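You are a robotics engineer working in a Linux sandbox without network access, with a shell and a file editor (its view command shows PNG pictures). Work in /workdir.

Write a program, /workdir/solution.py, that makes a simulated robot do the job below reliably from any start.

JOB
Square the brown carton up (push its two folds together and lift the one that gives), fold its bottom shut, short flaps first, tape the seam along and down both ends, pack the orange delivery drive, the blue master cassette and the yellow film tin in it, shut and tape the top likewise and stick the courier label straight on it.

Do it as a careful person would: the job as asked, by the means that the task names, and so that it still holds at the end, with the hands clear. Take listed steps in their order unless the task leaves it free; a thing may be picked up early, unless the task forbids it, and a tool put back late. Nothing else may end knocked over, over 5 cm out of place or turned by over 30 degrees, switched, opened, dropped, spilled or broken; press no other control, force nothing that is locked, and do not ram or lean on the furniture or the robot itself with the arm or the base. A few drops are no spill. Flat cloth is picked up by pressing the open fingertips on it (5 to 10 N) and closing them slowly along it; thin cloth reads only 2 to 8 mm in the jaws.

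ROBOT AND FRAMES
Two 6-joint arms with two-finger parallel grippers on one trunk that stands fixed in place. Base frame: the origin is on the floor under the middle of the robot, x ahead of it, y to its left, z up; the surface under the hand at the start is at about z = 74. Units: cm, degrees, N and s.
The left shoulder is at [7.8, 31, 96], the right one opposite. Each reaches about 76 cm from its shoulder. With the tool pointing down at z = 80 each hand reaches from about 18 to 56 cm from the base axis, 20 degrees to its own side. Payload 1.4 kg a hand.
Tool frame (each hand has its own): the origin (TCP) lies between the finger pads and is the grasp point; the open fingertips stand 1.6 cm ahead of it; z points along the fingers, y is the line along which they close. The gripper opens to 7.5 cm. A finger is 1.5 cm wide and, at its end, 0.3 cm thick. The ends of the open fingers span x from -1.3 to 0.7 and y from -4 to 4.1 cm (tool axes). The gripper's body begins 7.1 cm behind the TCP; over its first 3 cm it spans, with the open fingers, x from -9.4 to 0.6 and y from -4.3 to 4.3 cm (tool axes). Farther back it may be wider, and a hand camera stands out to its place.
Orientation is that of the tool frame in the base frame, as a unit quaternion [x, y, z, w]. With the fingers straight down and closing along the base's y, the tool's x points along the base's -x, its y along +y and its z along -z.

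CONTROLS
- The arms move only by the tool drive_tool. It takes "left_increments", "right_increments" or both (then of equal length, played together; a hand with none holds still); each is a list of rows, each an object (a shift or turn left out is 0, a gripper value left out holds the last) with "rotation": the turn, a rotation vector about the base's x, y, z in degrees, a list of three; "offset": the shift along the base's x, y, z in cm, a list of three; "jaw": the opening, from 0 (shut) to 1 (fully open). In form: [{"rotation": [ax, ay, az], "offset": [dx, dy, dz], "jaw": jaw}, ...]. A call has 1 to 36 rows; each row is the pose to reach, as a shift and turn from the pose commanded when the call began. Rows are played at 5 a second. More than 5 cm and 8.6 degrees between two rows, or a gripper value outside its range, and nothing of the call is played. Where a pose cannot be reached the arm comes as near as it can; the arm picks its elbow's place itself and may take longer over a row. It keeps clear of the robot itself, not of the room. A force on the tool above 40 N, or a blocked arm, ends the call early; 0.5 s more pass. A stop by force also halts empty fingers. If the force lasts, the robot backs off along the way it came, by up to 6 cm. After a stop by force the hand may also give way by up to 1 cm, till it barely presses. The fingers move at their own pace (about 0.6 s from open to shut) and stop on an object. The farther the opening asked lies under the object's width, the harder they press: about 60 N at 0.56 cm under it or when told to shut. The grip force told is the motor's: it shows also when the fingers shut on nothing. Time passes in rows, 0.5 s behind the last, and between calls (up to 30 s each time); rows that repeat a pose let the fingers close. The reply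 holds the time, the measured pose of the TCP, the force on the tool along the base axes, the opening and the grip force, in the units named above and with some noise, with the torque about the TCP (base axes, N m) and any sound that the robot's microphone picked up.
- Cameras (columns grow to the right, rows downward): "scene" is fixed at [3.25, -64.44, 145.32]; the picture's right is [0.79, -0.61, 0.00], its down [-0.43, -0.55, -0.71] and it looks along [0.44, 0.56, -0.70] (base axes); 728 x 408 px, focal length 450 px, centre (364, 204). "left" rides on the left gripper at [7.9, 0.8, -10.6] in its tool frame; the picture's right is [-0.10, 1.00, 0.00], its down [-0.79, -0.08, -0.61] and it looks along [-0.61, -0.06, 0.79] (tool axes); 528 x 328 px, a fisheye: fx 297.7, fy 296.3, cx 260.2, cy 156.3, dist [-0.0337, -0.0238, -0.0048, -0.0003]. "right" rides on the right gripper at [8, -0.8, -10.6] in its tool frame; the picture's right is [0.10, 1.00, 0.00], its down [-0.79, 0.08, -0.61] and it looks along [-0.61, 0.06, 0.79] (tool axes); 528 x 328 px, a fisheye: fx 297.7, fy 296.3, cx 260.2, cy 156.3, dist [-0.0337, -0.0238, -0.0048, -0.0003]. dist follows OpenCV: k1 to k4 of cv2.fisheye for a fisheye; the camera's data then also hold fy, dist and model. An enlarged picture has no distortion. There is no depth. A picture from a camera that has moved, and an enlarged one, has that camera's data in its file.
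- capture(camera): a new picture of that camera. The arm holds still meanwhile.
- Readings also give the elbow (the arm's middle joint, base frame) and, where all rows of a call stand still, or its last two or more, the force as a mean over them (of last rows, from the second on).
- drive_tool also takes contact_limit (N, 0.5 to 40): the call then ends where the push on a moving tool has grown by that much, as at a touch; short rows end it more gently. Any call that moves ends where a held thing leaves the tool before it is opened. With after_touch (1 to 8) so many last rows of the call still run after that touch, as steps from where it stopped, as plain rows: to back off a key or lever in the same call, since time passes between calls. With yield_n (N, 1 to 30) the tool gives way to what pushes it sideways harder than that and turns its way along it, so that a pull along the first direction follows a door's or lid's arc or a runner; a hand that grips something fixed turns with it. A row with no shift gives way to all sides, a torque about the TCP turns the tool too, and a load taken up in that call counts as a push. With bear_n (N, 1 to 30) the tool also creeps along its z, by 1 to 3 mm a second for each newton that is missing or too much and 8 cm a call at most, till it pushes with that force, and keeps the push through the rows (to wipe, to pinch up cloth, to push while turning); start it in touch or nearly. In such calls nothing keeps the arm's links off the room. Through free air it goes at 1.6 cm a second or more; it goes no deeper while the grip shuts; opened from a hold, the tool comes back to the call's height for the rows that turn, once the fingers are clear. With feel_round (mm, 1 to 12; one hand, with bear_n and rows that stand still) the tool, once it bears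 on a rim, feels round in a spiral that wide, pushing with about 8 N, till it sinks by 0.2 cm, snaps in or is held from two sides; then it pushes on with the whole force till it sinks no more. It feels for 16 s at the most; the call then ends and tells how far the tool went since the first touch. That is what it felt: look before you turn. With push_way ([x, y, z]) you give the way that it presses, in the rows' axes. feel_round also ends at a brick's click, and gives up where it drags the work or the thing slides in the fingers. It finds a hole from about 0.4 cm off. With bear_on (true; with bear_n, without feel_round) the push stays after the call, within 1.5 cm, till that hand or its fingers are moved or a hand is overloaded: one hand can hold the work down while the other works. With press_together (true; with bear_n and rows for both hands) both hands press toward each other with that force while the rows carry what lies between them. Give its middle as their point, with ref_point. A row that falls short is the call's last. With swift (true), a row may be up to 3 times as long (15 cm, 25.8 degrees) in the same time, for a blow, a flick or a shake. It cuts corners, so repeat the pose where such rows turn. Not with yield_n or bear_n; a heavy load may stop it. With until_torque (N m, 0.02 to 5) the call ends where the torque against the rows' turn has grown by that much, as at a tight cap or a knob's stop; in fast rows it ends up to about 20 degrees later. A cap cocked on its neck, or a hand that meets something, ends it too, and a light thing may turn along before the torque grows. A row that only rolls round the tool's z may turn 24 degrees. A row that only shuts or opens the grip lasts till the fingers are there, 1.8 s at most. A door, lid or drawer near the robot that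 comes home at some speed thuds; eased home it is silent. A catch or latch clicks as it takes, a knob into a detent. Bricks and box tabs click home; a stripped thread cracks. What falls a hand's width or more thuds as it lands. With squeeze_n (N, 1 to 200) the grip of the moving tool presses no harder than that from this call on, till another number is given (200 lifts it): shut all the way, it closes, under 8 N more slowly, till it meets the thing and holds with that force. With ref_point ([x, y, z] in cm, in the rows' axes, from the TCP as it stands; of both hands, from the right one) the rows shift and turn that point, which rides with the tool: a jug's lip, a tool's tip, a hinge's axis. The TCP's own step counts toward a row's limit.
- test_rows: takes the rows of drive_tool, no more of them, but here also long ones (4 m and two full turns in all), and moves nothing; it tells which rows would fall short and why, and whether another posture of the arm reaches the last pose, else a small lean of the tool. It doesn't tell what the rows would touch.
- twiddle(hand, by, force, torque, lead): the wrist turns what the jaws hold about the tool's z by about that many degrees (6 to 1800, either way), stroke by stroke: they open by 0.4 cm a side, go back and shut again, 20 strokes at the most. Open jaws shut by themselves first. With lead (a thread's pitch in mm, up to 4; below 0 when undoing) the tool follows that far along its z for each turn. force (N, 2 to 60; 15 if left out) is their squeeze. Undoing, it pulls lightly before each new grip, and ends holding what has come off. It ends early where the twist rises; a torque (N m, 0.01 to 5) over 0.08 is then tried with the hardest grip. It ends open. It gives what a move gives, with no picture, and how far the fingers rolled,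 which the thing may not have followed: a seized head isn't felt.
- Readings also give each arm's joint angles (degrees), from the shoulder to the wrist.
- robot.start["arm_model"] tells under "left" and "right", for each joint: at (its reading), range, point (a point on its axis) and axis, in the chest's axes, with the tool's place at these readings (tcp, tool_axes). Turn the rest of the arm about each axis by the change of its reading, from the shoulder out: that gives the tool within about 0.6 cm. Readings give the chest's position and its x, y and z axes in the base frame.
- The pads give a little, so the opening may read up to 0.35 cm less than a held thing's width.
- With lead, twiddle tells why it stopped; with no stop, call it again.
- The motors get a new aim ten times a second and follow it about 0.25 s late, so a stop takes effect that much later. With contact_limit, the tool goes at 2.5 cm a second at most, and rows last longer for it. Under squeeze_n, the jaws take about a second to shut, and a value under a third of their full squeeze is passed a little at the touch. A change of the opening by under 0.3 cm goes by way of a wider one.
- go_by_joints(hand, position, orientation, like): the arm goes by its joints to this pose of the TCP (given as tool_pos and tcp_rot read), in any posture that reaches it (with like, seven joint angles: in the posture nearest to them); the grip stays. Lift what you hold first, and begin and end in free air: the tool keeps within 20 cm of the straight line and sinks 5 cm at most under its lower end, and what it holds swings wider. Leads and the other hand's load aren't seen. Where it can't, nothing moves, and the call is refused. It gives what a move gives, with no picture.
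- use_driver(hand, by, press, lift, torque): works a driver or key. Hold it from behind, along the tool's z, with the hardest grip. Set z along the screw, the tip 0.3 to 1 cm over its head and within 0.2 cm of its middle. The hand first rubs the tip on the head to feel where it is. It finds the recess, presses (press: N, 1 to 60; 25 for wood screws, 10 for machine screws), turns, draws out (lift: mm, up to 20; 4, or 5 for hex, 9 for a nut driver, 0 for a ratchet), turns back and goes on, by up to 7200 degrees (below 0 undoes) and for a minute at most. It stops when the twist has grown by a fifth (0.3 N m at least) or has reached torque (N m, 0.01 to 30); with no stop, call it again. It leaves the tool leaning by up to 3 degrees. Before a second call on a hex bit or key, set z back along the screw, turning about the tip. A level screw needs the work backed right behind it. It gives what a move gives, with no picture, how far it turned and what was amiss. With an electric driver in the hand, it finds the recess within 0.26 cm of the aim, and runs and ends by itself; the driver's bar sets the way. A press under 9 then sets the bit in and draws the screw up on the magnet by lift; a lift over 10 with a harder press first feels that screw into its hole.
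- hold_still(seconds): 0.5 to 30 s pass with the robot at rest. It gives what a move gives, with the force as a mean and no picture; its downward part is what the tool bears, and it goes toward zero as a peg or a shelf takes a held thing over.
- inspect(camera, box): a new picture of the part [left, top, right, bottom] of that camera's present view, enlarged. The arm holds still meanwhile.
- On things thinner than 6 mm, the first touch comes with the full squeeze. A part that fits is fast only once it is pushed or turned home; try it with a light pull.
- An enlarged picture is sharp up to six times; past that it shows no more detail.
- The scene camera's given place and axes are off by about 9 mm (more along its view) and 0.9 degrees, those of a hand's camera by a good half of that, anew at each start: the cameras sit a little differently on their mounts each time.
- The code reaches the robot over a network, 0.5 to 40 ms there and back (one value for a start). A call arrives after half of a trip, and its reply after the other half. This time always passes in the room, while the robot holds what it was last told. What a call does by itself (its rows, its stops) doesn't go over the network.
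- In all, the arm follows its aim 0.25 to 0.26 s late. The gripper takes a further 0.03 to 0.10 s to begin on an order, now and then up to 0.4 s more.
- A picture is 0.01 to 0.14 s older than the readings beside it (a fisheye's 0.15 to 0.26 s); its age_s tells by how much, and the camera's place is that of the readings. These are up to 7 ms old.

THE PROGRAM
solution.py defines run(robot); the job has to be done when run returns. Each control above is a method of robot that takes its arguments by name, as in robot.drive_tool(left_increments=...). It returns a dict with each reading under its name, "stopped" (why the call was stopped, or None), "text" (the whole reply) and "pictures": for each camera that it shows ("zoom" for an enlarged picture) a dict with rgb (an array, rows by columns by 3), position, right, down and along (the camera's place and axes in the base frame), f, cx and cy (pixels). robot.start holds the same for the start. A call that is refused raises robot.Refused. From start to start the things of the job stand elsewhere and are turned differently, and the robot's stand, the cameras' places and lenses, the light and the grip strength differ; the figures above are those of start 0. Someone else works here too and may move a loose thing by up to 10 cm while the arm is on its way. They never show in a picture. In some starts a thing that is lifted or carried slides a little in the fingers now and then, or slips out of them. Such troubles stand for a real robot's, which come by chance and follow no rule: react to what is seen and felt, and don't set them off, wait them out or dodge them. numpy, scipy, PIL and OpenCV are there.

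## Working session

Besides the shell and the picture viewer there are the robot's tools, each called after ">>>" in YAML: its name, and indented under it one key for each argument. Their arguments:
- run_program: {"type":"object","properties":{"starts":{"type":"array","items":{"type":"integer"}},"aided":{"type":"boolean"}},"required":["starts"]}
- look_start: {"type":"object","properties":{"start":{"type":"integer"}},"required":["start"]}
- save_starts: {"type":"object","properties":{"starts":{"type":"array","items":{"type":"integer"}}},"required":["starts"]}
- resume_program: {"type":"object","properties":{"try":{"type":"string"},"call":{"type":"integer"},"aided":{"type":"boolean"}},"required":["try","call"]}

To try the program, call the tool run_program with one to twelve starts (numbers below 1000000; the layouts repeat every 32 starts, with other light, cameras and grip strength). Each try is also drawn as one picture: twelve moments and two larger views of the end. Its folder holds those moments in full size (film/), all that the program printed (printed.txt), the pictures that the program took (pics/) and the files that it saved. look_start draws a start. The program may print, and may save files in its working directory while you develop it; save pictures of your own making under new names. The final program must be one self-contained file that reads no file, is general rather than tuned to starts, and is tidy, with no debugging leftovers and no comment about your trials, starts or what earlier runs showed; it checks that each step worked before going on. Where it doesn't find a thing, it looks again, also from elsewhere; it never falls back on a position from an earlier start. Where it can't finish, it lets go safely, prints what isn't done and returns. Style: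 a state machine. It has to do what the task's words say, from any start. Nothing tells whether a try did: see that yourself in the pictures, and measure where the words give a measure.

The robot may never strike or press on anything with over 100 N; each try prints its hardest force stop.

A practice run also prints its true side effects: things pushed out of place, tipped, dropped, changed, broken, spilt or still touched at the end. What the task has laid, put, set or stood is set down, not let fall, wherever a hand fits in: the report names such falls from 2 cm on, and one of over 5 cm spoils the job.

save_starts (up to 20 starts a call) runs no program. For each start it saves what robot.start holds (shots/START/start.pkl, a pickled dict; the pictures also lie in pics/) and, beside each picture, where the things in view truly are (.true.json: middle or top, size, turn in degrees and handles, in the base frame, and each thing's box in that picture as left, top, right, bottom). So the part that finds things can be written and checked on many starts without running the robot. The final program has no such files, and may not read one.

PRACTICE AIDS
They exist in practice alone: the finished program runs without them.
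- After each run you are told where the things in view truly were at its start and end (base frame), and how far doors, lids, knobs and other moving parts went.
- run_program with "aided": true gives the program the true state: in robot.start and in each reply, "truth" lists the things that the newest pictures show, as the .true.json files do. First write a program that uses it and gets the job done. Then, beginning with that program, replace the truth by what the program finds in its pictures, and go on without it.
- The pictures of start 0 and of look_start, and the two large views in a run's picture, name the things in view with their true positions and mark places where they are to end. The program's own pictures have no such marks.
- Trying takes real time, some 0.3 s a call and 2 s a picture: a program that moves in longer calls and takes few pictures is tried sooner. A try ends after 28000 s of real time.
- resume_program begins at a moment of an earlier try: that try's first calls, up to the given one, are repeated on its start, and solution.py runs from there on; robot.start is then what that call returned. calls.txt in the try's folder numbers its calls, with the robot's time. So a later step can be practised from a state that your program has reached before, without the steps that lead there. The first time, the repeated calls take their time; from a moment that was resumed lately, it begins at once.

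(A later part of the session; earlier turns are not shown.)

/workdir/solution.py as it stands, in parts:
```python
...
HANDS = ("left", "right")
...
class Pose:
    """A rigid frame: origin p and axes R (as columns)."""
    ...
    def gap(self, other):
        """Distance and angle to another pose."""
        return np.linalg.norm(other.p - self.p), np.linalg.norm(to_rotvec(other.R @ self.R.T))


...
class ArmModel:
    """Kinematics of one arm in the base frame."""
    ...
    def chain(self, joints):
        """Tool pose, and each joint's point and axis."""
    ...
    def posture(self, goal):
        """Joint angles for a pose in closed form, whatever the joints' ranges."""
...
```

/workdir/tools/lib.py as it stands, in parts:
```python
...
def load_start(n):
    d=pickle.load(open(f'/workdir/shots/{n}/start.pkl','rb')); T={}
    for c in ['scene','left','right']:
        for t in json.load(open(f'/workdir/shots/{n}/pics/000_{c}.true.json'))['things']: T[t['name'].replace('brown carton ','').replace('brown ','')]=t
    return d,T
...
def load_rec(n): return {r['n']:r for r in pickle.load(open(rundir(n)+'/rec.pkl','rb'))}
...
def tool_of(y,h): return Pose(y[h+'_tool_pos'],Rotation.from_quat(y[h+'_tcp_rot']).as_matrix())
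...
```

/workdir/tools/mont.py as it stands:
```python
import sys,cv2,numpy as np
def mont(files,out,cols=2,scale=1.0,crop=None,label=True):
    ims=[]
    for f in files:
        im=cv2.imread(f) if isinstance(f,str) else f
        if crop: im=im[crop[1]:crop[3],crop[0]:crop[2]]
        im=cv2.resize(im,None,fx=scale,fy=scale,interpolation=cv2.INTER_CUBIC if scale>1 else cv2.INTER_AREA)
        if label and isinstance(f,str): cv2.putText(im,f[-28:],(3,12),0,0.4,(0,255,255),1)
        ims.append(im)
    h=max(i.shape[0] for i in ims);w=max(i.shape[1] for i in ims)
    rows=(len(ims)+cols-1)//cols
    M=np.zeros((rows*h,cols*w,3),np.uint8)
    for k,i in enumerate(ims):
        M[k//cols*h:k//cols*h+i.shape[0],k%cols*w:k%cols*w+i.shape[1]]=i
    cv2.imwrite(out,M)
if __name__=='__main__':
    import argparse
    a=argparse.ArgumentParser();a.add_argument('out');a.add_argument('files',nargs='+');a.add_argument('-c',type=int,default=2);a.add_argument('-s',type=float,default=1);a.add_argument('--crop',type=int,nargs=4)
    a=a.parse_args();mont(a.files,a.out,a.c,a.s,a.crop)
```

```bash
cd /workdir && for f in e2 e10; do echo "### $f"; cat exp/$f.py; done; cat runs/007_*/log.txt | cut -c1-170 | head -24; ls runs/007_*; cat runs/020_*/log.txt | cut -c1-150; cat runs/026_*/log.txt | cut -c1-150; sed -n '/^def main/,/^def run/p' runs/026_*/solution.py
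```

```text
### e2
TIP=vec(-0.3,0,1.6)
def main(s,A):
    c=s.T['carton']; F=vec(*c['centre'][:2],74); yaw=c['yaw']+90
    Rz=turn(Z,yaw); w=Rz@X; u=-Rz@Y
    def L(a,z,t=10,f=0,fz=0): return A.pushing('left',placing(TIP,F+a*u+z*Z,Rz@turn(X,-t)@turn(Y,-10)@DOWN),f*u+fz*Z,TIP)
    def R(a,z,t=0,f=0,fz=0): return A.pushing('right',placing(TIP,F+a*u+z*Z,Rz@turn(X,t)@turn(Y,-10)@DOWN),-f*u+fz*Z,TIP)
    A.move(left=L(-12,1,30),right=R(25,1,15)); A.move(left=L(-12,0.1,30),right=R(25,0.1,15),speed=3); show(A,'low')
    A.move(left=L(-10.4,0.15,30,1),right=R(23.6,0.15,15,1),speed=3); show(A,'touch')
    for f in (4,8):
        A.move(left=L(-10.4,0.1,30,f,-2),right=R(23.6,0.2,15,f),speed=3); show(A,'push%d'%f)
    for th,f in ((8,8),(16,6),(30,3),(45,2),(60,1.5),(75,1),(90,1),(105,1),(120,1)):
        t=math.radians(th); r=13.3 if th<50 else 13.3-(th-45)/45*2 if th<90 else 11.3
        A.move(left=L(-10.4,0.1,min(58,30+th*0.3),f,-2),right=R(10.3+r*math.cos(t),r*math.sin(t)-(0.3 if th<50 else 0),15,f),speed=5); show(A,'th%d'%th)
        if th in (16,60,120): snap(s,F+5*u+8*Z)
    for th in (105,90,75,60):
        t=math.radians(th); r=11.3
        A.move(right=R(10.5+r*math.cos(t),r*math.sin(t),40),speed=5); show(A,'back%d'%th,[])
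    snap(s,F+5*u+8*Z)
### e10
def main(s,A):
    if REPLICA:
        s._r.put(Pose((51.4,-9.4,79.5),turn(Z,-11)@np.array([Y,Z,X]).T),53); A.move(right=Pose((32,-38,92),DOWN))
    B,th=true_box(s.T,s.fresh); w=B.R[:,2]; yaw=heading(w); v=np.cross(Z,w)
    p=np.array(s.T['back bottom flap']['centre'])-2.0*w; edge=B.p+11.45*w; edge[2]=74
    P0=Pose(p,turn(Z,yaw-40)@np.array([Y,Z,X]).T); P=P0.turned(turn(v,25),p)
    A.move(left=[A.aim['left'].shifted(6*Z),P.shifted(-5*w+Z)],jaws={'left':0.5}); A.move(left=P,speed=6); rep(A,'in',['left']); A.grip(left=0.22)
    A.move(left=P0.turned(turn(v,25),edge).shifted(-4*w)); A.grip(left=0); rep(A,'shut',['left'])
    B,th=true_box(s.T,s.fresh); hold=B.inv()@A.aim['left']
    up=Pose((42,-8,74+11.45),np.array([Y,X,-Z]).T)
    path=[]
    for k in np.linspace(0,1,7):
        Q=B.toward(up,k); a=math.radians(25+65*k); Q.p[2]=75.5+11.45*math.sin(a)+5.2*math.cos(a); path.append(Q@hold)
    A.move(left=path,speed=10); rep(A,'up',['left'])
    A.move(left=up@hold,speed=4); rep(A,'down',['left']); A.grip(left=0.5)
    A.move(left=A.aim['left']@Pose((0,0,-7))); rep(A,'off',['left'])
    B,th=true_box(s.T,s.fresh); c=B.p.copy(); c[2]=74+11.45+4.45; yaw=heading(B.R[:,0])-90; v=turn(Z,yaw)@Y
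    def both(r,z,b,f=0,phi=0): return {h:HP(A,h,c+SIDE[h]*r*v+z*Z,b,phi,90,yaw,-SIDE[h]*f*v) for h in HANDS}
    A.move(left=A.aim['left'].shifted(20*v))
    A.move(**both(17,-1.3,52),jaws={'left':1,'right':1}); rep(A,'ready')
    A.move(**both(12.5,-1.3,52,3),speed=5); rep(A,'in')
    A.move(**both(11,-1.3,52,8),speed=5); rep(A,'square'); snap(s,c)
    for b in (35,20,5):
        A.move(**both(11,-1.3,b,8),speed=5); rep(A,'b%d'%b)
    snap(s,c)
#7 t10 a5 d33.7 f6 L p[36 7.8 75.8] d[0.2 0.2 0.3] r[1 0 1] F[-1 3 3] w0.00 | R p[42 -25 78.3] d[0.7 -1.9 -0.5] r[-4 -2 -1] F[1 -4 -1] w0.00 | box [39.7, -8.6, 75.8] yaw 
#8 t11 a15 d33.7 f6 L p[35.8 8.1 75.7] d[0.2 0.2 0.4] r[0 0 0] F[-1 4 4] w0.00 | R p[41.7 -23.8 83.9] d[0.5 -1.7 -0.3] r[-3 -1 -1] F[1 -3 -1] w0.00 | box [39.5, -8.0, 78.
#9 t13 a25 d33.7 f6 L p[35.8 8.4 75.4] d[0.3 0.1 0.5] r[0 0 0] F[-1 4 3] w0.00 | R p[41.4 -21.6 89.1] d[0.3 -1.6 -0.2] r[-3 -1 -1] F[1 -3 -1] w0.00 | box [39.3, -7.0, 81.
#10 t14 a33 d33.7 f6 L p[35.7 8.6 75.3] d[0.4 0.1 0.5] r[0 -1 0] F[-1 4 3] w0.00 | R p[41.2 -19.1 93.4] d[0.3 -1.4 0.2] r[-3 -1 0] F[1 -3 1] w0.00 | box [39.2, -5.9, 83.2
#11 t15 a33 d30.0 f4 L p[35.6 8.6 75.2] d[0.3 -0.1 0.7] r[-1 -1 0] F[-1 2 3] w0.00 | R p[41.1 -19 92.7] d[0.6 -3.5 1.3] r[-7 -2 -1] F[1 -6 5] w0.00 | box [39.2, -6.0, 82.
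#12 t16 a34 d27.0 f4 L p[35.7 8.7 75.2] d[0.4 -0.1 0.7] r[-1 -1 0] F[0 3 3] w0.00 | R p[41 -18.7 92.2] d[1 -6 2] r[-12 -3 -1] F[2 -10 6] w0.00 | box [39.2, -6.0, 82.7] ya
#13 t17 a35 d25.0 f4 L p[36.1 9.4 75.2] d[0.8 0.6 0.7] r[-1 -1 1] F[-2 8 6] w0.00 | R p[40.9 -18 91.9] d[1.3 -7.2 2.5] r[-15 -4 -1] F[3 -12 8] w0.00 | box [39.3, -5.5, 82
#14 t18 a35 d23.0 f4 L p[36.2 9.6 75.2] d[0.9 0.9 0.7] r[-1 -1 2] F[-2 10 8] w0.00 | R p[40.8 -17.5 91.6] d[1.5 -8.5 3.1] r[-18 -4 -2] F[3 -14 9] w0.00 | box [39.3, -5.2,
#15 t19 a36 d21.0 f4 L p[36.2 9.6 75.2] d[0.9 0.8 0.7] r[-1 -1 1] F[-2 10 8] w0.00 | R p[39.2 -8.7 88.5] d[0.2 -1.5 1] r[-3 -1 0] F[0 -3 4] w0.00 | box [38.5, -0.3, 80.9]
#16 t20 a37 d20.0 f4 L p[36.2 9.6 75.2] d[0.9 0.8 0.7] r[-1 -1 1] F[-2 10 8] w0.00 | R p[39 -7.4 87.5] d[0.2 -1.1 0.5] r[-2 -1 0] F[1 -2 2] w0.00 | box [38.4, 0.4, 80.8] 
#18 t21 a35 d22.0 f0 L p[36.2 9.6 75.2] d[0.9 0.4 1] r[-2 -2 1] F[-1 6 6] w0.00 | R p[39.3 -10.6 87.8] d[-0.1 -0.4 -0.4] r[-1 0 0] F[1 -1 -2] w0.00 | box [38.5, -1.1, 81.
#19 t22 a35 d24.0 f0 L p[36.2 9.6 75.2] d[0.9 0.4 1] r[-2 -2 1] F[-1 7 6] w0.00 | R p[39.8 -12.2 89] d[0 -0.3 -0.3] r[-1 0 0] F[1 -1 -2] w0.00 | box [38.7, -1.7, 81.6] ya
#20 t24 a35 d27.0 f0 L p[36.2 9.5 75.2] d[1 0.3 1] r[-2 -2 1] F[-1 6 6] w0.00 | R p[40.3 -14.2 90.7] d[0.1 0 -0.4] r[-1 0 0] F[0 -1 -2] w0.00 | box [39.3, -5.6, 79.3] yaw
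#21 t25 free L p[34.8 12.1 80] d[0.1 -0.1 -0.2] r[0 0 0] F[1 -2 -2] w0.00 | R p[40.7 -17.3 91] d[-0.2 -0.1 -0.1] r[-1 0 0] F[0 0 -1] w0.00 | box [39.3, -5.6, 79.3] yaw 10
#22 t27 phi55 f0 L p[35.8 8.2 81.8] d[0.1 -0.1 0.1] r[0 0 0] F[1 -1 -1] w0.00 | R p[41 -20 82] d[0.3 0 0.3] r[0 -1 0] F[0 0 1] w0.00 | box [39.5, -6.1, 78.3] yaw 12 roll 
#23 t29 phi55 f4 L p[36.1 4 81.2] d[-0.1 0.1 0] r[0 0 0] F[-1 2 1] w0.00 | R p[39.3 -16.2 80.4] d[0.3 -0.1 0.5] r[0 -1 0] F[-1 -2 2] w0.00 | box [39.6, -6.4, 77.3] yaw 12
#24 t30 phi55 f4 L p[36.1 4.2 88.8] d[-0.1 0.2 -0.4] r[0 0 0] F[2 -1 -1] w0.00 | R p[38.7 -16.1 87.8] d[-0.4 0 -0.2] r[0 0 0] F[0 -1 0] w0.00 | box [39.4, -5.4, 77.6] yaw
#26 t31 phi25 f4 L p[36.8 4.4 89.6] d[-0.1 0.1 0.1] r[0 0 0] F[-1 1 1] w0.00 | R p[39.6 -15.9 89] d[-0.2 0 0.2] r[0 -1 0] F[0 0 1] w0.00 | box [39.4, -5.4, 77.6] yaw 12 r
#27 t33 phi-5 f4 L p[37.5 4.5 89.4] d[0 -0.1 0] r[0 -1 0] F[1 -1 -1] w0.00 | R p[40.6 -15.7 89.3] d[-0.1 0.1 0.2] r[0 -1 0] F[1 0 0] w0.00 | box [39.4, -5.4, 77.6] yaw 12
calls.txt
film
film.png
log.txt
my
pics
printed.txt
rec.pkl
solution.py
#35 k0.3 L[9.6,-1.0,-8.3] F1,0,-2| R[-10.3,2.5,-8.1] F0,-2,0| box 48.5,-8.6,83.8 y9 r-11 p96 th82 bot 4/4/0/0
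#36 k0.6 L[9.7,-0.9,-8.3] F0,1,-3| R[-10.3,2.4,-8.1] F1,-2,0| box 48.1,-8.6,85.8 y8 r-7 p112 th82 bot 5/5/0/0
#37 k0.8 L[9.8,-1.0,-8.4] F0,1,-2| R[-10.2,2.1,-8.0] F1,-2,0| box 46.6,-8.4,87.0 y8 r-2 p133 th82 bot 5/5/0/0
#38 k1.0 L[9.8,-1.1,-8.6] F0,1,-2| R[-10.3,1.8,-7.8] F1,-3,0| box 40.5,-9.4,86.8 y7 r-4 p-178 th81 bot 5/4/0/0
#39 down L[9.7,-1.0,-8.4] F0,4,1| R[-10.1,1.7,-8.0] F1,-4,1| box 40.8,-9.1,85.5 y8 r-1 p-180 th80 bot 5/7/0/0
#41 a20 L[9.1,-1.1,-8.3] F-2,6,4| R[-9.4,1.8,-7.9] F1,-6,3| box 40.8,-9.0,85.4 y8 r0 p180 th80 bot 15/16/0/0
#42 a40 L[8.3,-1.2,-8.0] F-2,7,6| R[-8.6,2.0,-7.6] F0,-6,5| box 40.8,-9.0,85.4 y8 r0 p180 th80 bot 28/31/-2/-2
#43 a60 L[7.7,-1.4,-7.6] F-2,7,9| R[-8.1,2.2,-7.4] F0,-6,9| box 40.8,-9.0,85.4 y8 r0 p-180 th80 bot 40/40/-4/-4 top 0/0/0/1
#44 a80 L[7.4,-1.4,-7.2] F-2,6,11| R[-7.7,2.3,-7.1] F-2,-6,12| box 41.0,-9.1,85.4 y8 r0 p-180 th81 bot 48/50/-6/-6 top 0/0/0/2
#45 a92 L[7.2,-1.4,-7.0] F-2,5,13| R[-7.5,2.3,-6.8] F-3,-5,13| box 41.2,-9.1,85.4 y8 r0 p180 th82 bot 53/55/-6/-7 top 0/0/0/3
#47 off L[16.0,-0.6,-9.3] F0,-1,-2| R[-15.0,-0.0,-10.2] F0,0,-1| box 40.6,-9.1,85.4 y9 r0 p180 th80 bot 24/28/-1/-2 top 0/0/1/3?
#65 pinch R[0.8,6.5,-8.6] F0,0,1| box 41.0,-9.5,85.4 y7 r-0 p180 th87 bot 102/103/-1/3 top 0/0/1/0
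#66 turned R[-0.2,6.1,-8.2] F1,0,0| box 44.4,-8.2,85.8 y-103 r-2 p-179 th87 bot 102/103/-1/0 top 0/0/1/0
#68 off R[-0.1,6.4,-12.2] F0,0,-1| box 44.2,-8.2,85.4 y-103 r0 p180 th87 bot 102/102/-1/0 top 0/0/1/0
#71 square 2 L[3.6,-6.4,-3.4] F0,1,0| R[-4.2,6.7,-3.2] F0,-1,0| box 44.2,-8.2,85.4 y-103 r0 p180 th87 bot 102/102/-1/0 top 0/0/1/0
#72 square 3 L[3.6,-6.3,-3.4] F1,1,0| R[-4.2,6.6,-3.2] F-1,-2,0| box 44.2,-8.2,85.4 y-103 r0 p180 th87 bot 99/99/-1/0 top 0/0/1/0
#73 square 4 L[3.5,-6.3,-3.5] F1,2,0| R[-4.1,6.7,-3.3] F-1,-1,0| box 44.2,-8.2,85.4 y-105 r0 p180 th87 bot 99/99/-1/0 top 0/0/1/0
#74 square 5 L[3.5,-6.3,-3.5] F1,2,0| R[-4.1,6.7,-3.3] F-1,-2,0| box 44.1,-8.2,85.4 y-107 r-0 p-180 th87 bot 93/90/-1/0 top 0/0/1/0
#75 square 6 L[3.4,-6.3,-3.5] F2,2,0| R[-4.1,6.6,-3.3] F-2,-3,0| box 44.1,-8.3,85.4 y-109 r0 p-180 th87 bot 89/86/-1/0 top 0/0/1/0
#76 square 7 L[3.3,-6.3,-3.6] F2,3,0| R[-3.9,6.7,-3.3] F-2,-3,0| box 44.1,-8.3,85.5 y-112 r-0 p-180 th89 bot 89/86/-1/0 top 0/0/1/0
#77 free L[2.9,-10.5,-2.8] F0,0,0| R[-2.5,10.2,-2.9] F0,1,0| box 44.0,-8.2,85.4 y-110 r0 p180 th87 bot 89/86/-1/0 top 0/0/1/0
#79 a10 L[-0.2,-5.8,-9.9] F1,2,0| R[-0.3,6.3,-10.5] F-1,-3,1| box 44.2,-8.1,85.4 y-110 r0 p180 th87 bot 89/86/5/4 top 0/0/1/0
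#80 a20 L[-0.3,-5.3,-9.8] F1,5,2| R[-0.3,5.4,-10.4] F-2,-5,3| box 44.2,-8.0,85.4 y-110 r0 p180 th87 bot 89/86/11/12 top 0/0/1/0
#81 a30 L[-0.3,-5.0,-9.7] F1,6,4| R[-0.3,4.8,-10.2] F-3,-7,5| box 44.2,-8.0,85.4 y-110 r0 p180 th88 bot 89/87/14/19 top 0/0/1/0
#82 a40 L[-0.3,-4.3,-9.5] F1,7,5| R[-0.3,4.0,-9.9] F-4,-6,7| box 44.2,-8.0,85.4 y-110 r0 p180 th88 bot 89/87/22/29 top 0/0/1/0
#83 a50 L[-0.3,-3.4,-9.1] F1,6,6| R[-0.3,3.1,-9.3] F-3,-5,7| box 44.2,-8.2,85.4 y-110 r0 p180 th88 bot 89/88/35/42 top 0/0/0/1
#84 a70 L[-0.3,-2.1,-7.8] F1,4,7| R[-0.3,1.9,-7.6] F-2,-3,7| box 44.2,-8.2,85.4 y-110 r0 p180 th88 bot 89/88/60/68 top 0/0/0/1
def main(s,A):
    B,th=true_box(s.T,s.fresh); yaw=heading(B.R[:,0]); c=B.p.copy(); c[2]=95.3
    A.move(left=[A.aim['left'].shifted(vec(0,3,7)),HP(A,'left',(42,18,97),30,15)],right=[A.aim['right'].shifted(7*Z)])
    def pinch(c,yaw,dz=0): return Pose(c+turn(Z,yaw)@vec(0,-6.67,dz),turn(Z,yaw)@DOWN)
    A.move(right=pinch(c,yaw,4),jaws={'right':0.5}); A.move(right=pinch(c,yaw),speed=6); A.grip(right=0); rep(A,'pinch',['right'])
    c=vec(44,-8,95.5)
    A.move(right=pinch(c,-15),spin=30); rep(A,'turned',['right']); A.grip(right=0.4); A.move(right=pinch(c,-15,4)); rep(A,'off',['right'])
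    B,th=true_box(s.T,s.fresh)
    def at(a,f,out=0,lv=5.4,du=0):
        yaw=wrap(heading(B.R[:,0]),180); w=turn(Z,yaw)@X; v=turn(Z,yaw)@Y; c,sn=math.cos(math.radians(a)),math.sin(math.radians(a)); o={}
        for h in HANDS:
            e=SIDE[h]*v; n=c*e+sn*Z
            o[h]=HP(A,h,B.p+6.67*e+4.8*Z+lv*(c*Z-sn*e)+(0.4+out)*n+SIDE[h]*du*w,np.interp(a,(0,90),(48,28)),15,0,yaw,-f*n)
        return o
    def go(K,sp=6,**k): A.move(**{h:[k[h] for k in K] for h in HANDS},speed=sp,**k)
    go([at(0,0,4,8)],12,jaws={'right':0}); go([at(0,0,3,-2,4),at(0,0,0.5,-2,4)],8)
    for f in (2,3,4,5,6,7): go([at(0,f,0,-2,4)],3); rep(A,'square %d'%f)
    go([at(0,0,3,-2,4)]); rep(A,'free'); B,th=true_box(s.T,s.fresh); go([at(0,0,3),at(0,0,0.5)],8)
    for a in (10,20,30,40,50,70):
        go([at(a,min(5,0.3*a))],4); rep(A,'a%d'%a)


def run(robot):
```

```bash
cd /workdir && for r in 007 019 027; do echo "#### $r"; sed -n '/^RESUME/,/^def run/p' runs/${r}_*/solution.py | sed -n '1p;/^def main/,/^def run/p'; done; cat runs/019_*/log.txt | cut -c1-140; cat runs/021_*/log.txt | cut -c1-140; cat runs/027_*/log.txt | cut -c1-140|head -8; head -c 600 runs/040_*/calls.txt
```

```text
#### 007
RESUME=(6, 6)
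def main(s,A):
    c=s.T['carton']; F=vec(*c['centre'][:2],74); yaw=c['yaw']+90
    Rz=turn(Z,yaw); w=Rz@X; u=-Rz@Y
    a=F-10.2*u+0.3*Z
    def step(ang,d,f,tl=50,**k):
        e=u*math.cos(math.radians(ang))+Z*math.sin(math.radians(ang))
        l=A.pushing('left',placing(TIP,a-0.3*u-0.2*Z,Rz@turn(X,-tl)@turn(Y,-10)@DOWN),f*0.7*u-(2+0.2*f)*Z,TIP)
        r=A.pushing('right',placing(TIP-0.5*Z,a+d*e+0.3*Z,Rz@turn(X,15-0.7*ang)@turn(Y,-10)@DOWN),-f*e,TIP)
        A.move(left=l,right=r,speed=6); show(A,'a%d d%.1f f%d'%(ang,d,f))
    for ang in (5,15,25,33): step(ang,33.7,6,30+ang*0.7)
    for d in (30,27,25,23,21,20): step(33+(30-d)*0.4,d,4,56)
    snap(s,F+5*u+8*Z)
    for d in (22,24,27): step(35,d,0,56)
    A.move(left=A.aim['left'].shifted(-3*u+6*Z),right=A.aim['right'].shifted(3*u)); show(A,'free')
    B,th=true_box(s.T,s.fresh); Rz=turn(Z,heading(B.R[:,0])-90); v=Rz@Y
    def side(h,c,gap,phi,f=0):
        sg=1 if h=='left' else -1
        return A.pushing(h,placing(TIP,c+sg*(10.35+gap)*v,Rz@turn(Y,-phi)@turn(X,-sg*40)@DOWN),-sg*f*v,TIP)
    def both(c,gap,phi,f=0,**k):
        A.move(left=side('left',c,gap,phi,f),right=side('right',c,gap,phi,f),**k); show(A,'phi%d f%d'%(phi,f))
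    both(B.p+2*Z,3,55); both(B.p,0.3,55,4,speed=5); both(B.p+8*Z,0.3,55,4); snap(s,B.p+8*Z)
    both(B.p+8*Z,0.3,25,4); both(B.p+8*Z,0.3,-5,4); snap(s,B.p+8*Z)


def run(robot):
#### 019
RESUME=(15, 40)
def main(s,A):
    A.move(left=A.aim['left'].shifted(vec(0,3,8)),right=A.aim['right'].shifted(vec(0,-5,3)))
    A.move(right=Pose((32,-38,92),DOWN)); rep(A,'free')
    B,th=true_box(s.T,s.fresh); w=B.R[:,2]; yaw=heading(w)
    p=np.array(s.T['back bottom flap']['centre'])-1.3*w
    P=Pose(p,turn(Z,yaw-40)@np.array([Y,Z,X]).T)
    A.move(left=P.shifted(-6*w),jaws={'left':0.5}); A.move(left=P,speed=6); rep(A,'in',['left']); A.grip(left=0); rep(A,'shut',['left'])
    B,th=true_box(s.T,s.fresh); hold=B.inv()@A.aim['left']
    up=Pose((42,-8,74+11.45),np.array([Y,X,-Z]).T)
    path=[]
    for k in np.linspace(0,1,7):
        Q=B.toward(up,k); a=math.radians(90*k); Q.p[2]=75.5+11.45*math.sin(a)+5.2*math.cos(a); path.append(Q@hold)
    A.move(left=path,speed=10); rep(A,'up',['left'])
    A.move(left=up@hold,speed=4); rep(A,'down',['left']); A.grip(left=0.5)
    A.move(left=A.aim['left'].shifted(6*Z)); rep(A,'off',['left'])
    B,th=true_box(s.T,s.fresh); c=B.p.copy(); c[2]=74+11.45+4.45; yaw=heading(B.R[:,0])-90; v=turn(Z,yaw)@Y
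    def both(r,z,b,f=0,phi=0): return {h:HP(A,h,c+SIDE[h]*r*v+z*Z,b,phi,90,yaw,-SIDE[h]*f*v) for h in HANDS}
    A.move(left=A.aim['left'].shifted(20*v))
    A.move(**both(17,-1.3,52),jaws={'left':1,'right':1}); rep(A,'ready')
    A.move(**both(12.5,-1.3,52,3),speed=5); rep(A,'in')
    A.move(**both(11,-1.3,52,8),speed=5); rep(A,'square'); snap(s,c)
    for b in (35,20,5):
        A.move(**both(11,-1.3,b,8),speed=5); rep(A,'b%d'%b)
    snap(s,c)


def run(robot):
#### 027
RESUME=(26, 84)
def main(s,A):
    gun_setup(s,A)
    A.move(**{h:HP(A,h,top+SIDE[h]*1.3*v,28,15,0,yw,-6*Z) for h in HANDS},speed=4); rep(A,'shut'); r=A.pose('right')@TIP
    A.move(left=A.aim['left'].shifted(vec(0,3,8)),right=HP(A,'right',r,52,10,0,yw,f=-8*Z))
    A.move(left=LP(A,5,6.5,0,1.8),jaws={'left':0.5})
    A.move(left=[LP(A,5,4,0,1.5),LP(A,5,2.5,5,0.4),LP(A,5,0.6,8),LP(A,5,0.6,18)],speed=4); rep(A,'press')
    A.move(right=A.aim['right'].shifted(vec(0,-8,6)))
    G=Pose((48.7,-35.6,76.9),turn(Z,4)); h0=Pose((-6.3,-1.7,0.0),turn(Y,-30)@DOWN)
    A.move(right=(G@h0).shifted(12*Z),jaws={'right':0.6})
    A.move(right=G@h0,speed=8); A.grip(right=0)
    A.move(right=[A.pushing('right',Pose(G.p,turn(Z,y))@h0,3*Z,h0.inv()@vec(1.5,0,0)) for y in(4,20,35,50,62)]); A.move(right=Pose(G.p,turn(Z,62))@h0); A.grip(right=0.6)
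    G=A.pose('right')@h0.inv(); log(G.p,heading(G.R[:,0]),s.T['red tape gun']); g=s.T['red tape gun']; G=Pose(g['centre'],turn(Z,g['yaw'])); p=G@hold.p+11*Z
    A.move(right=[A.aim['right'].shifted(11*Z)]+[Pose(p,turn(Z,y)@DOWN) for y in(20,-30,-80)]+[(G@hold).shifted(11*Z)]); show(A,'over',['right'],0)
    A.move(right=G@hold,speed=8); A.grip(right=0); show(A,'held',['right'],0); snap(s,G.p,15); gun_setup(s,A,True)
    A.move(right=[A.pushing('right',(G@hold).shifted(z*Z),(0,0,0)) for z in(1,18)],speed=10); grep(A,'up')
    A.move(right=[GP(A,-15,3,20,side=-12),GP(A,-14.5,-4.5,5)]); grep(A,'before'); snap(s,top+8*Z,25)
    F=vec(0,0,0)
    for k in range(2): F=step(A,-13.5,-4.5,5,F,t='trim')
    for f in (0.5,1.5,2.5,3.5):
        F=step(A,-11.6,-4.5,5,(f,F[1],F[2]),t='f%.1f'%f)
    for z in (-3.5,-2.5,-1.5):
        F=step(A,where(A)[0],z,5,(3.5,F[1],F[2]),t='z%.1f'%z)


def run(robot):
#42 free L[10.1,7.3,-15.7] F-2,3,2| R[-31.6,10.9,-13.5] F0,0,0| box 51.4,-9.4,79.5 y-11 r0 p90 th53 bot 0/5/0/0
  #43 left hand out of reach, approached as far as the arm can: row 14 (row 14: the arm would meet the robot's body; short by 0.5 cm and 4.0
  #44 left hand out of reach, approached as far as the arm can: row 1 (row 1: the arm would meet the robot's body; short by 1.1 cm and 4.0 d
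#44 in L[-2.1,5.8,-14.6] F0,0,0| box 51.4,-9.4,79.5 y-11 r0 p90 th53 bot 0/5/0/0
#45 shut L[-2.0,5.5,-14.6] F0,0,0| box 51.4,-9.4,79.5 y-11 r0 p90 th53 bot 0/5/0/0
#46 up L[-1.1,21.7,-3.3] F-1,1,-1| box 51.4,-9.4,79.5 y-11 r0 p90 th53 bot 0/5/0/0
#47 down L[-1.2,20.1,-3.3] F2,-3,-1| box 51.4,-9.4,79.5 y-11 r0 p90 th53 bot 0/5/0/0
  #49 left hand out of reach, approached as far as the arm can: row 2 (row 2: the arm can't take that pose from this posture; short by 1.1 c
#49 off L[-1.3,24.9,-3.0] F0,0,0| box 51.4,-9.4,79.5 y-11 r0 p90 th53 bot 0/5/0/0
#51 ready L[17.1,10.1,-0.1] F1,1,2| R[-16.9,9.1,0.1] F1,0,-1| box 51.4,-9.4,79.5 y-11 r0 p90 th53 bot 0/5/0/0
#52 in L[11.2,10.4,-0.6] F1,0,2| R[-11.3,9.3,-0.2] F0,0,-1| box 51.4,-9.4,79.5 y-11 r0 p90 th53 bot 0/5/0/0
#53 square L[7.1,10.9,-1.3] F1,0,1| R[-8.0,10.4,-0.6] F0,0,0| box 51.4,-9.4,79.5 y-11 r0 p90 th53 bot 0/5/0/0
#55 b35 L[6.2,11.5,-0.8] F2,-1,2| R[-6.9,10.8,-0.2] F0,0,1| box 51.4,-9.4,79.5 y-11 r0 p90 th53 bot 0/5/0/0
#56 b20 L[5.4,11.1,-0.5] F1,-1,2| R[-6.2,10.6,0.3] F0,0,1| box 51.4,-9.4,79.5 y-11 r0 p90 th53 bot 0/5/0/0
#57 b5 L[6.0,10.2,-0.0] F1,0,1| R[-6.4,9.9,0.7] F0,-1,1| box 51.4,-9.4,79.5 y-11 r0 p90 th53 bot 0/5/0/0
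#49 top70 L[5.1,-1.8,-6.1] F0,1,6| R[-4.7,-0.5,-6.1] F1,-1,4| box 40.3,-9.1,85.4 y9 r-0 p180 th87 bot 82/81/-1/-1 top 0/0/3/0
#50 rest L[9.2,-1.7,-10.4] F1,-1,-1| R[-9.4,-0.6,-10.5] F1,0,-1| box 40.7,-9.1,85.4 y9 r-0 p-180 th84 bot 48/40/-2/-1
#52 top90 L[5.6,-2.4,-2.4] F0,-2,3| R[-5.1,-0.5,-3.8] F0,0,6| box 40.0,-8.9,85.4 y9 r-0 p-180 th87 bot 126/109/-1/-1 top 0/0/5/0
#53 rest L[7.0,-1.6,-9.8] F1,0,-1| R[-7.7,-0.1,-9.8] F0,0,0| box 40.6,-8.8,85.4 y9 r-0 p-180 th87 bot 83/56/-1/-1 top 0/0/0/1
#55 top110 L[7.7,-2.9,-0.4] F0,-3,5| R[-6.2,-1.6,-0.9] F-1,2,5| box 40.1,-9.0,85.4 y8 r-0 p-180 th85 bot 157/143/-1/-1 top 0/0/3/0
#56 rest L[5.6,-2.2,-8.2] F1,-1,-1| R[-5.9,-0.3,-8.3] F0,0,-1| box 40.8,-8.7,85.4 y6 r-0 p-180 th87 bot 103/102/-1/-1
#58 top130 L[7.7,-2.3,-0.1] F0,-3,5| R[-6.7,-0.5,-0.3] F0,3,4| box 40.4,-9.1,85.4 y4 r-0 p-180 th84 bot 157/153/-1/-1 top 0/0/1/0
#61 rest L[4.8,-1.6,-6.3] F0,0,-2| R[-4.3,-0.1,-6.4] F0,0,-2| box 40.7,-8.9,85.4 y5 r0 p180 th84 bot 152/153/-1/-1 top 0/0/1/0
#85 shut L[-0.2,-1.6,-5.5] F0,1,8| R[-0.3,1.4,-5.8] F-2,-2,10| box 44.2,-8.1,85.4 y-110 r0 p180 th88 bot 90/90/90/90
#88 press L[-5.7,-0.6,-5.5] F-1,1,19| R[-0.3,1.9,-5.8] F-1,-2,8| box 44.3,-7.9,85.4 y-110 r0 p180 th88 bot 90/90/85/90 top 0/0/3/-1
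[ 48.62 -35.74  76.52] 62.079121795113814 {'name': 'red tape gun', 'centre': [48.9, -35.4, 76.9], 'size': [30.7, 12.5, 5.8], 'yaw': 62.0, 't
#96 t141 over R 47.6,-41.2,86.1 r1 F0,0,-1 w4.5|  
#98 t144 held R 47.8,-41.2,75.7 r0 F0,0,1 w2.2|  
#100 up at -21.0,-10.5,4.6 true -20.7,-10.5,2.0 a95 F-0.2,0.7,0.1 w2.19 box 44.2,-8.1,85.4 y-110 th88 bot 90/90/86/90
#101 before at -20.7,14.9,28.6 true -21.5,15.4,5.6 a172 F-1.1,2.5,1.6 w2.19 box 44.2,-8.1,85.4 y-110 th88 bot 90/90/86/90
#103 trim[110.9,-188.8,-96.0] at -19.7,14.6,28.2 true -20.4,15.1,5.5 a170 F0.5,-2.1,-0.8 w2.19 box 44.2,-8.1,85.4 y-110 th88 bot 90/90/86/90
1 2.8 s drive_tool
2 3.9 s drive_tool
3 5.0 s drive_tool
4 6.0 s drive_tool
5 7.3 s drive_tool
6 8.5 s drive_tool
7 9.6 s drive_tool
8 11.2 s drive_tool
9 12.7 s drive_tool
10 14.1 s drive_tool
11 15.2 s drive_tool
12 16.4 s drive_tool
13 17.3 s drive_tool
14 18.3 s drive_tool
15 19.2 s drive_tool
16 20.0 s drive_tool
17 20.0 s inspect
18 21.4 s drive_tool
19 22.3 s drive_tool
20 23.5 s drive_tool
21 24.6 s drive_tool
22 25.8 s drive_tool
23 28.2 s drive_tool
24 29.5 s drive_tool
25 30.9 s drive_tool
26 32.5 s drive_tool
27 34.0 s drive_tool
28 35.4 s drive_tool
29 35.4 s inspect
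30 36.4 s dri
```

```bash
cd /workdir && cat > tmp/q.py <<'E'
exec(open('/workdir/tools/lib.py').read())
for n in range(12):
    d,T=load_start(n); t=T.get('yellow t-shirt',{})
    print(n,d['chest position'],T.get('yellow film tin',{}).get('centre'),t.get('centre'),t.get('size'),t.get('yaw'),[k for k in T if 'flap' not in k and 'wall' not in k and k.split()[-1] not in('tin','drive','cassette','carton','label','gun','t-shirt')],T.get('red tape gun',{}).get('centre'),T.get('red tape gun',{}).get('yaw'),np.round(d['pictures']['scene']['position']))
rec=load_rec(40); d=rec[0]['reply']; M={h:ArmModel(d['arm_model'][h],Pose(d['chest position'],np.array(d['chest axes']).T)) for h in HANDS}
E=[]
for k,r in rec.items():
    y=r['reply']
    if 'left_tool_pos' in y:
        for h in HANDS:
            q=np.array(y[h+'_joint angles'])[ArmModel.USED]; P=tool_of(y,h); E.append(np.r_[M[h].chain(q)[0].gap(P),np.abs(M[h].posture(P)-q).max()])
    if y.get('heard'): print(k,y['heard'],end='; ')
print(np.percentile(E,[50,95,100],axis=0)); print(list(rec[max(rec)-1]['reply'].keys()), q)
print([r['reply']['text'][-300:] for r in rec.values() if r['reply'].get('heard')][:1])
E
python3 tmp/q.py; sed -n '/^def main/,/^def run/p' runs/006_*/solution.py | head -14; cat exp/e4.py | head -24
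```

```text
0 [-0.01, -0.01, 95.99] [45.7, 2.4, 75.0] [47.8, 56.3, 77.2] None None ['inside'] None None [  3. -64. 145.]
1 [-0.01, 0.02, 95.99] [38.3, 23.0, 75.0] None None None ['inside', 'label feeder'] None None [ -8. -92. 164.]
2 [-0.0, -0.01, 96.0] [49.2, -4.3, 75.0] [47.8, 46.3, 77.2] None None ['inside', 'carton leaflet'] None None [ -1.  37. 167.]
3 [0.01, 0.01, 95.99] [61.1, -10.7, 75.0] None None None ['inside'] None None [ 14. -73. 143.]
4 [0.01, -0.03, 96.01] [60.2, 14.8, 75.0] None None None ['inside'] None None [ 26. -66. 147.]
5 [-0.01, 0.02, 96.01] [53.3, 9.1, 75.0] None None None ['inside'] [48.1, -37.0, 76.9] 1.0 [ 27. -74. 140.]
6 [0.02, 0.0, 95.99] [45.0, 14.4, 75.0] [52.8, 66.3, 77.2] None None ['inside'] [50.1, -31.9, 76.9] 6.0 [ 15.  62. 168.]
7 [-0.01, -0.0, 96.0] [60.0, 6.1, 75.0] None None None ['inside'] None None [ 25. -68. 139.]
8 [-0.01, 0.01, 96.0] [70.9, -5.2, 75.0] [62.8, 56.3, 77.2] None None ['inside'] None None [ 10.  47. 161.]
9 [-0.0, -0.01, 96.0] [45.8, 11.6, 75.0] None None None ['inside', 'label feeder'] None None [ 14. -57. 146.]
10 [0.01, 0.01, 96.0] [35.1, 1.7, 75.0] [52.8, 56.3, 77.2] None None ['inside'] [45.9, -45.0, 76.9] 0.0 [ 19.  57. 164.]
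11 [0.01, 0.01, 95.99] [41.0, 24.3, 75.0] None None None ['inside'] None None [ 11. -74. 136.]
108 rip; 113 rip; 118 rip; 121 rip; 126 rip; 127 rip; 128 rip; 129 rip; 131 rip; 132 rip; 137 rip; 147 rip; 148 rip; 153 snap; [[0.04 0.09 0.11]
 [0.07 0.17 0.27]
 [0.09 0.22 0.95]]
['stopped', 'text', 't', 'left_tool_pos', 'left_tcp_rot', 'left_force', 'left_wrist_torque', 'left_width', 'left_grip_force', 'left_joint angles', 'left_elbow', 'right_tool_pos', 'right_tcp_rot', 'right_force', 'right_wrist_torque', 'right_width', 'right_grip_force', 'right_joint angles', 'right_elbow', "right joints allow a turn about the tool's z of", 'chest position', 'chest axes', 'truth', 'pictures'] [ 56.4 -42.3 123.   36.8  88.4 -23.7]
["ight_grip_force: 51.9\nright_joint angles: [7.8, 32.5, 0.0, 57.9, 47.1, 42.3, -44.8]\nright_elbow: [22.0, -27.8, 118.31]\nright joints allow a turn about the tool's z of: [160.0, -70.0]\nchest position: [-0.02, -0.0, 96.0]\nchest axes: [[1.0, 0.0, 0.0001], [0.0, 1.0, 0.0], [-0.0001, 0.0, 1.0]]\nheard: rip"]
def main(s,A):
    c=s.T['carton']; F=vec(*c['centre'][:2],74); yaw=c['yaw']+90
    Rz=turn(Z,yaw); w=Rz@X; u=-Rz@Y
    def L(a,z,t=10,f=0,fz=0): return A.pushing('left',placing(TIP,F+a*u+z*Z,Rz@turn(X,-t)@turn(Y,-10)@DOWN),f*u+fz*Z,TIP)
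    def R(a,z,t=0,f=0,fz=0): return A.pushing('right',placing(TIP,F+a*u+z*Z,Rz@turn(X,t)@turn(Y,-10)@DOWN),-f*u+fz*Z,TIP)
    A.move(left=L(-12,1,30),right=R(25,1,15)); A.move(left=L(-12,0.1,30),right=R(25,0.1,15),speed=3); show(A,'low')
    A.move(left=L(-10.4,0.15,30,1),right=R(23.6,0.15,15,1),speed=3); show(A,'touch')
    for f in (4,8):
        A.move(left=L(-10.4,0.1,30,f,-2),right=R(23.6,0.2,15,f),speed=3); show(A,'push%d'%f)
    for th,f in ((8,8),(16,6),(30,3),(45,2),(60,1.5),(75,1),(90,1),(105,1),(120,1)):
        t=math.radians(th); r=13.3 if th<50 else 13.3-(th-45)/45*2 if th<90 else 11.3
        A.move(left=L(-10.4,0.1,min(58,30+th*0.3),f,-2),right=R(10.3+r*math.cos(t),r*math.sin(t)-(0.3 if th<50 else 0),15,f),speed=5); show(A,'th%d'%th)
        if th in (16,60,120): snap(s,F+5*u+8*Z)
    for th in (105,90,75,60):
TIP=vec(-0.3,0,1.6)
def main(s,A):
    c=s.T['carton']; F=vec(*c['centre'][:2],74); yaw=c['yaw']+90
    Rz=turn(Z,yaw); w=Rz@X; u=-Rz@Y
    a=F-10*u-2.8*w
    def E(ang): return u*math.cos(math.radians(ang))+Z*math.sin(math.radians(ang))
    def H(h,p,b,phi=12,f=(0,0,0),y=0):
        sg=1 if h=='left' else -1; pt=TIP+sg*y*Y; POINT[h]=pt
        return A.pushing(h,placing(pt,p,Rz@turn(Y,-phi)@turn(X,-sg*b)@DOWN),f,pt)
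    L=lambda *x,**k:H('left',*x,**k); R=lambda *x,**k:H('right',*x,**k)
    A.move(left=L(a-1.2*u+Z,30),right=R(a+35*u+Z,15),jaws={'left':0,'right':0})
    A.move(left=L(a-1.2*u+0.2*Z,30,f=-3*Z),right=R(a+35*u+0.15*Z,15),speed=3); a=a-0.8*u
    A.move(left=[L(a-0.4*u+0.2*Z,30,f=-3*Z),L(a-0.4*u+0.2*Z,30,f=4*u-3*Z)],right=[R(a+33.5*u+0.2*Z,15,f=-1*u),R(a+33.5*u+0.2*Z,15,f=-5*u)],speed=3); show(A,'push')
    K=(5,15,25,33)
    A.move(left=[L(a-0.5*u+0.1*Z,30+k*0.6,f=4*u-3*Z) for k in K],right=[R(a+33.6*E(k)+0.1*Z,15-0.7*k,f=-6*E(k)) for k in K],speed=8); show(A,'lifted')
    A.move(right=R(a+21*E(36)+0.1*Z,-8,f=-4*E(36)),speed=4); show(A,'popped')
    l=A.pose('left')@TIP; r=A.pose('right')@TIP; e=unit(r-l)
    A.move(left=L(l+0.2*Z,50,f=2*e),right=R(r,30,f=-2*e),speed=5); show(A,'tilt')
    B,th=true_box(s.T,s.fresh); log(B.inv()@(A.pose('left')@TIP),B.inv()@(A.pose('right')@TIP))
    l=A.pose('left')@TIP; l=l+2.2*Z-0.2*u
    A.move(left=L(l,50,f=2*u,y=-1.5),jaws={'left':0.4},speed=5); show(A,'walk')
    A.move(left=L(l,40,f=2*u),jaws={'left':0},speed=5); show(A,'walked')
    B,th=true_box(s.T,s.fresh); log(B.inv()@(A.pose('left')@TIP),B.inv()@(A.pose('right')@TIP))
    l=A.pose('left')@TIP; r=A.pose('right')@TIP; m=(l+r)/2; half=unit(r-l); hz=(r-l)[2]/2
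```

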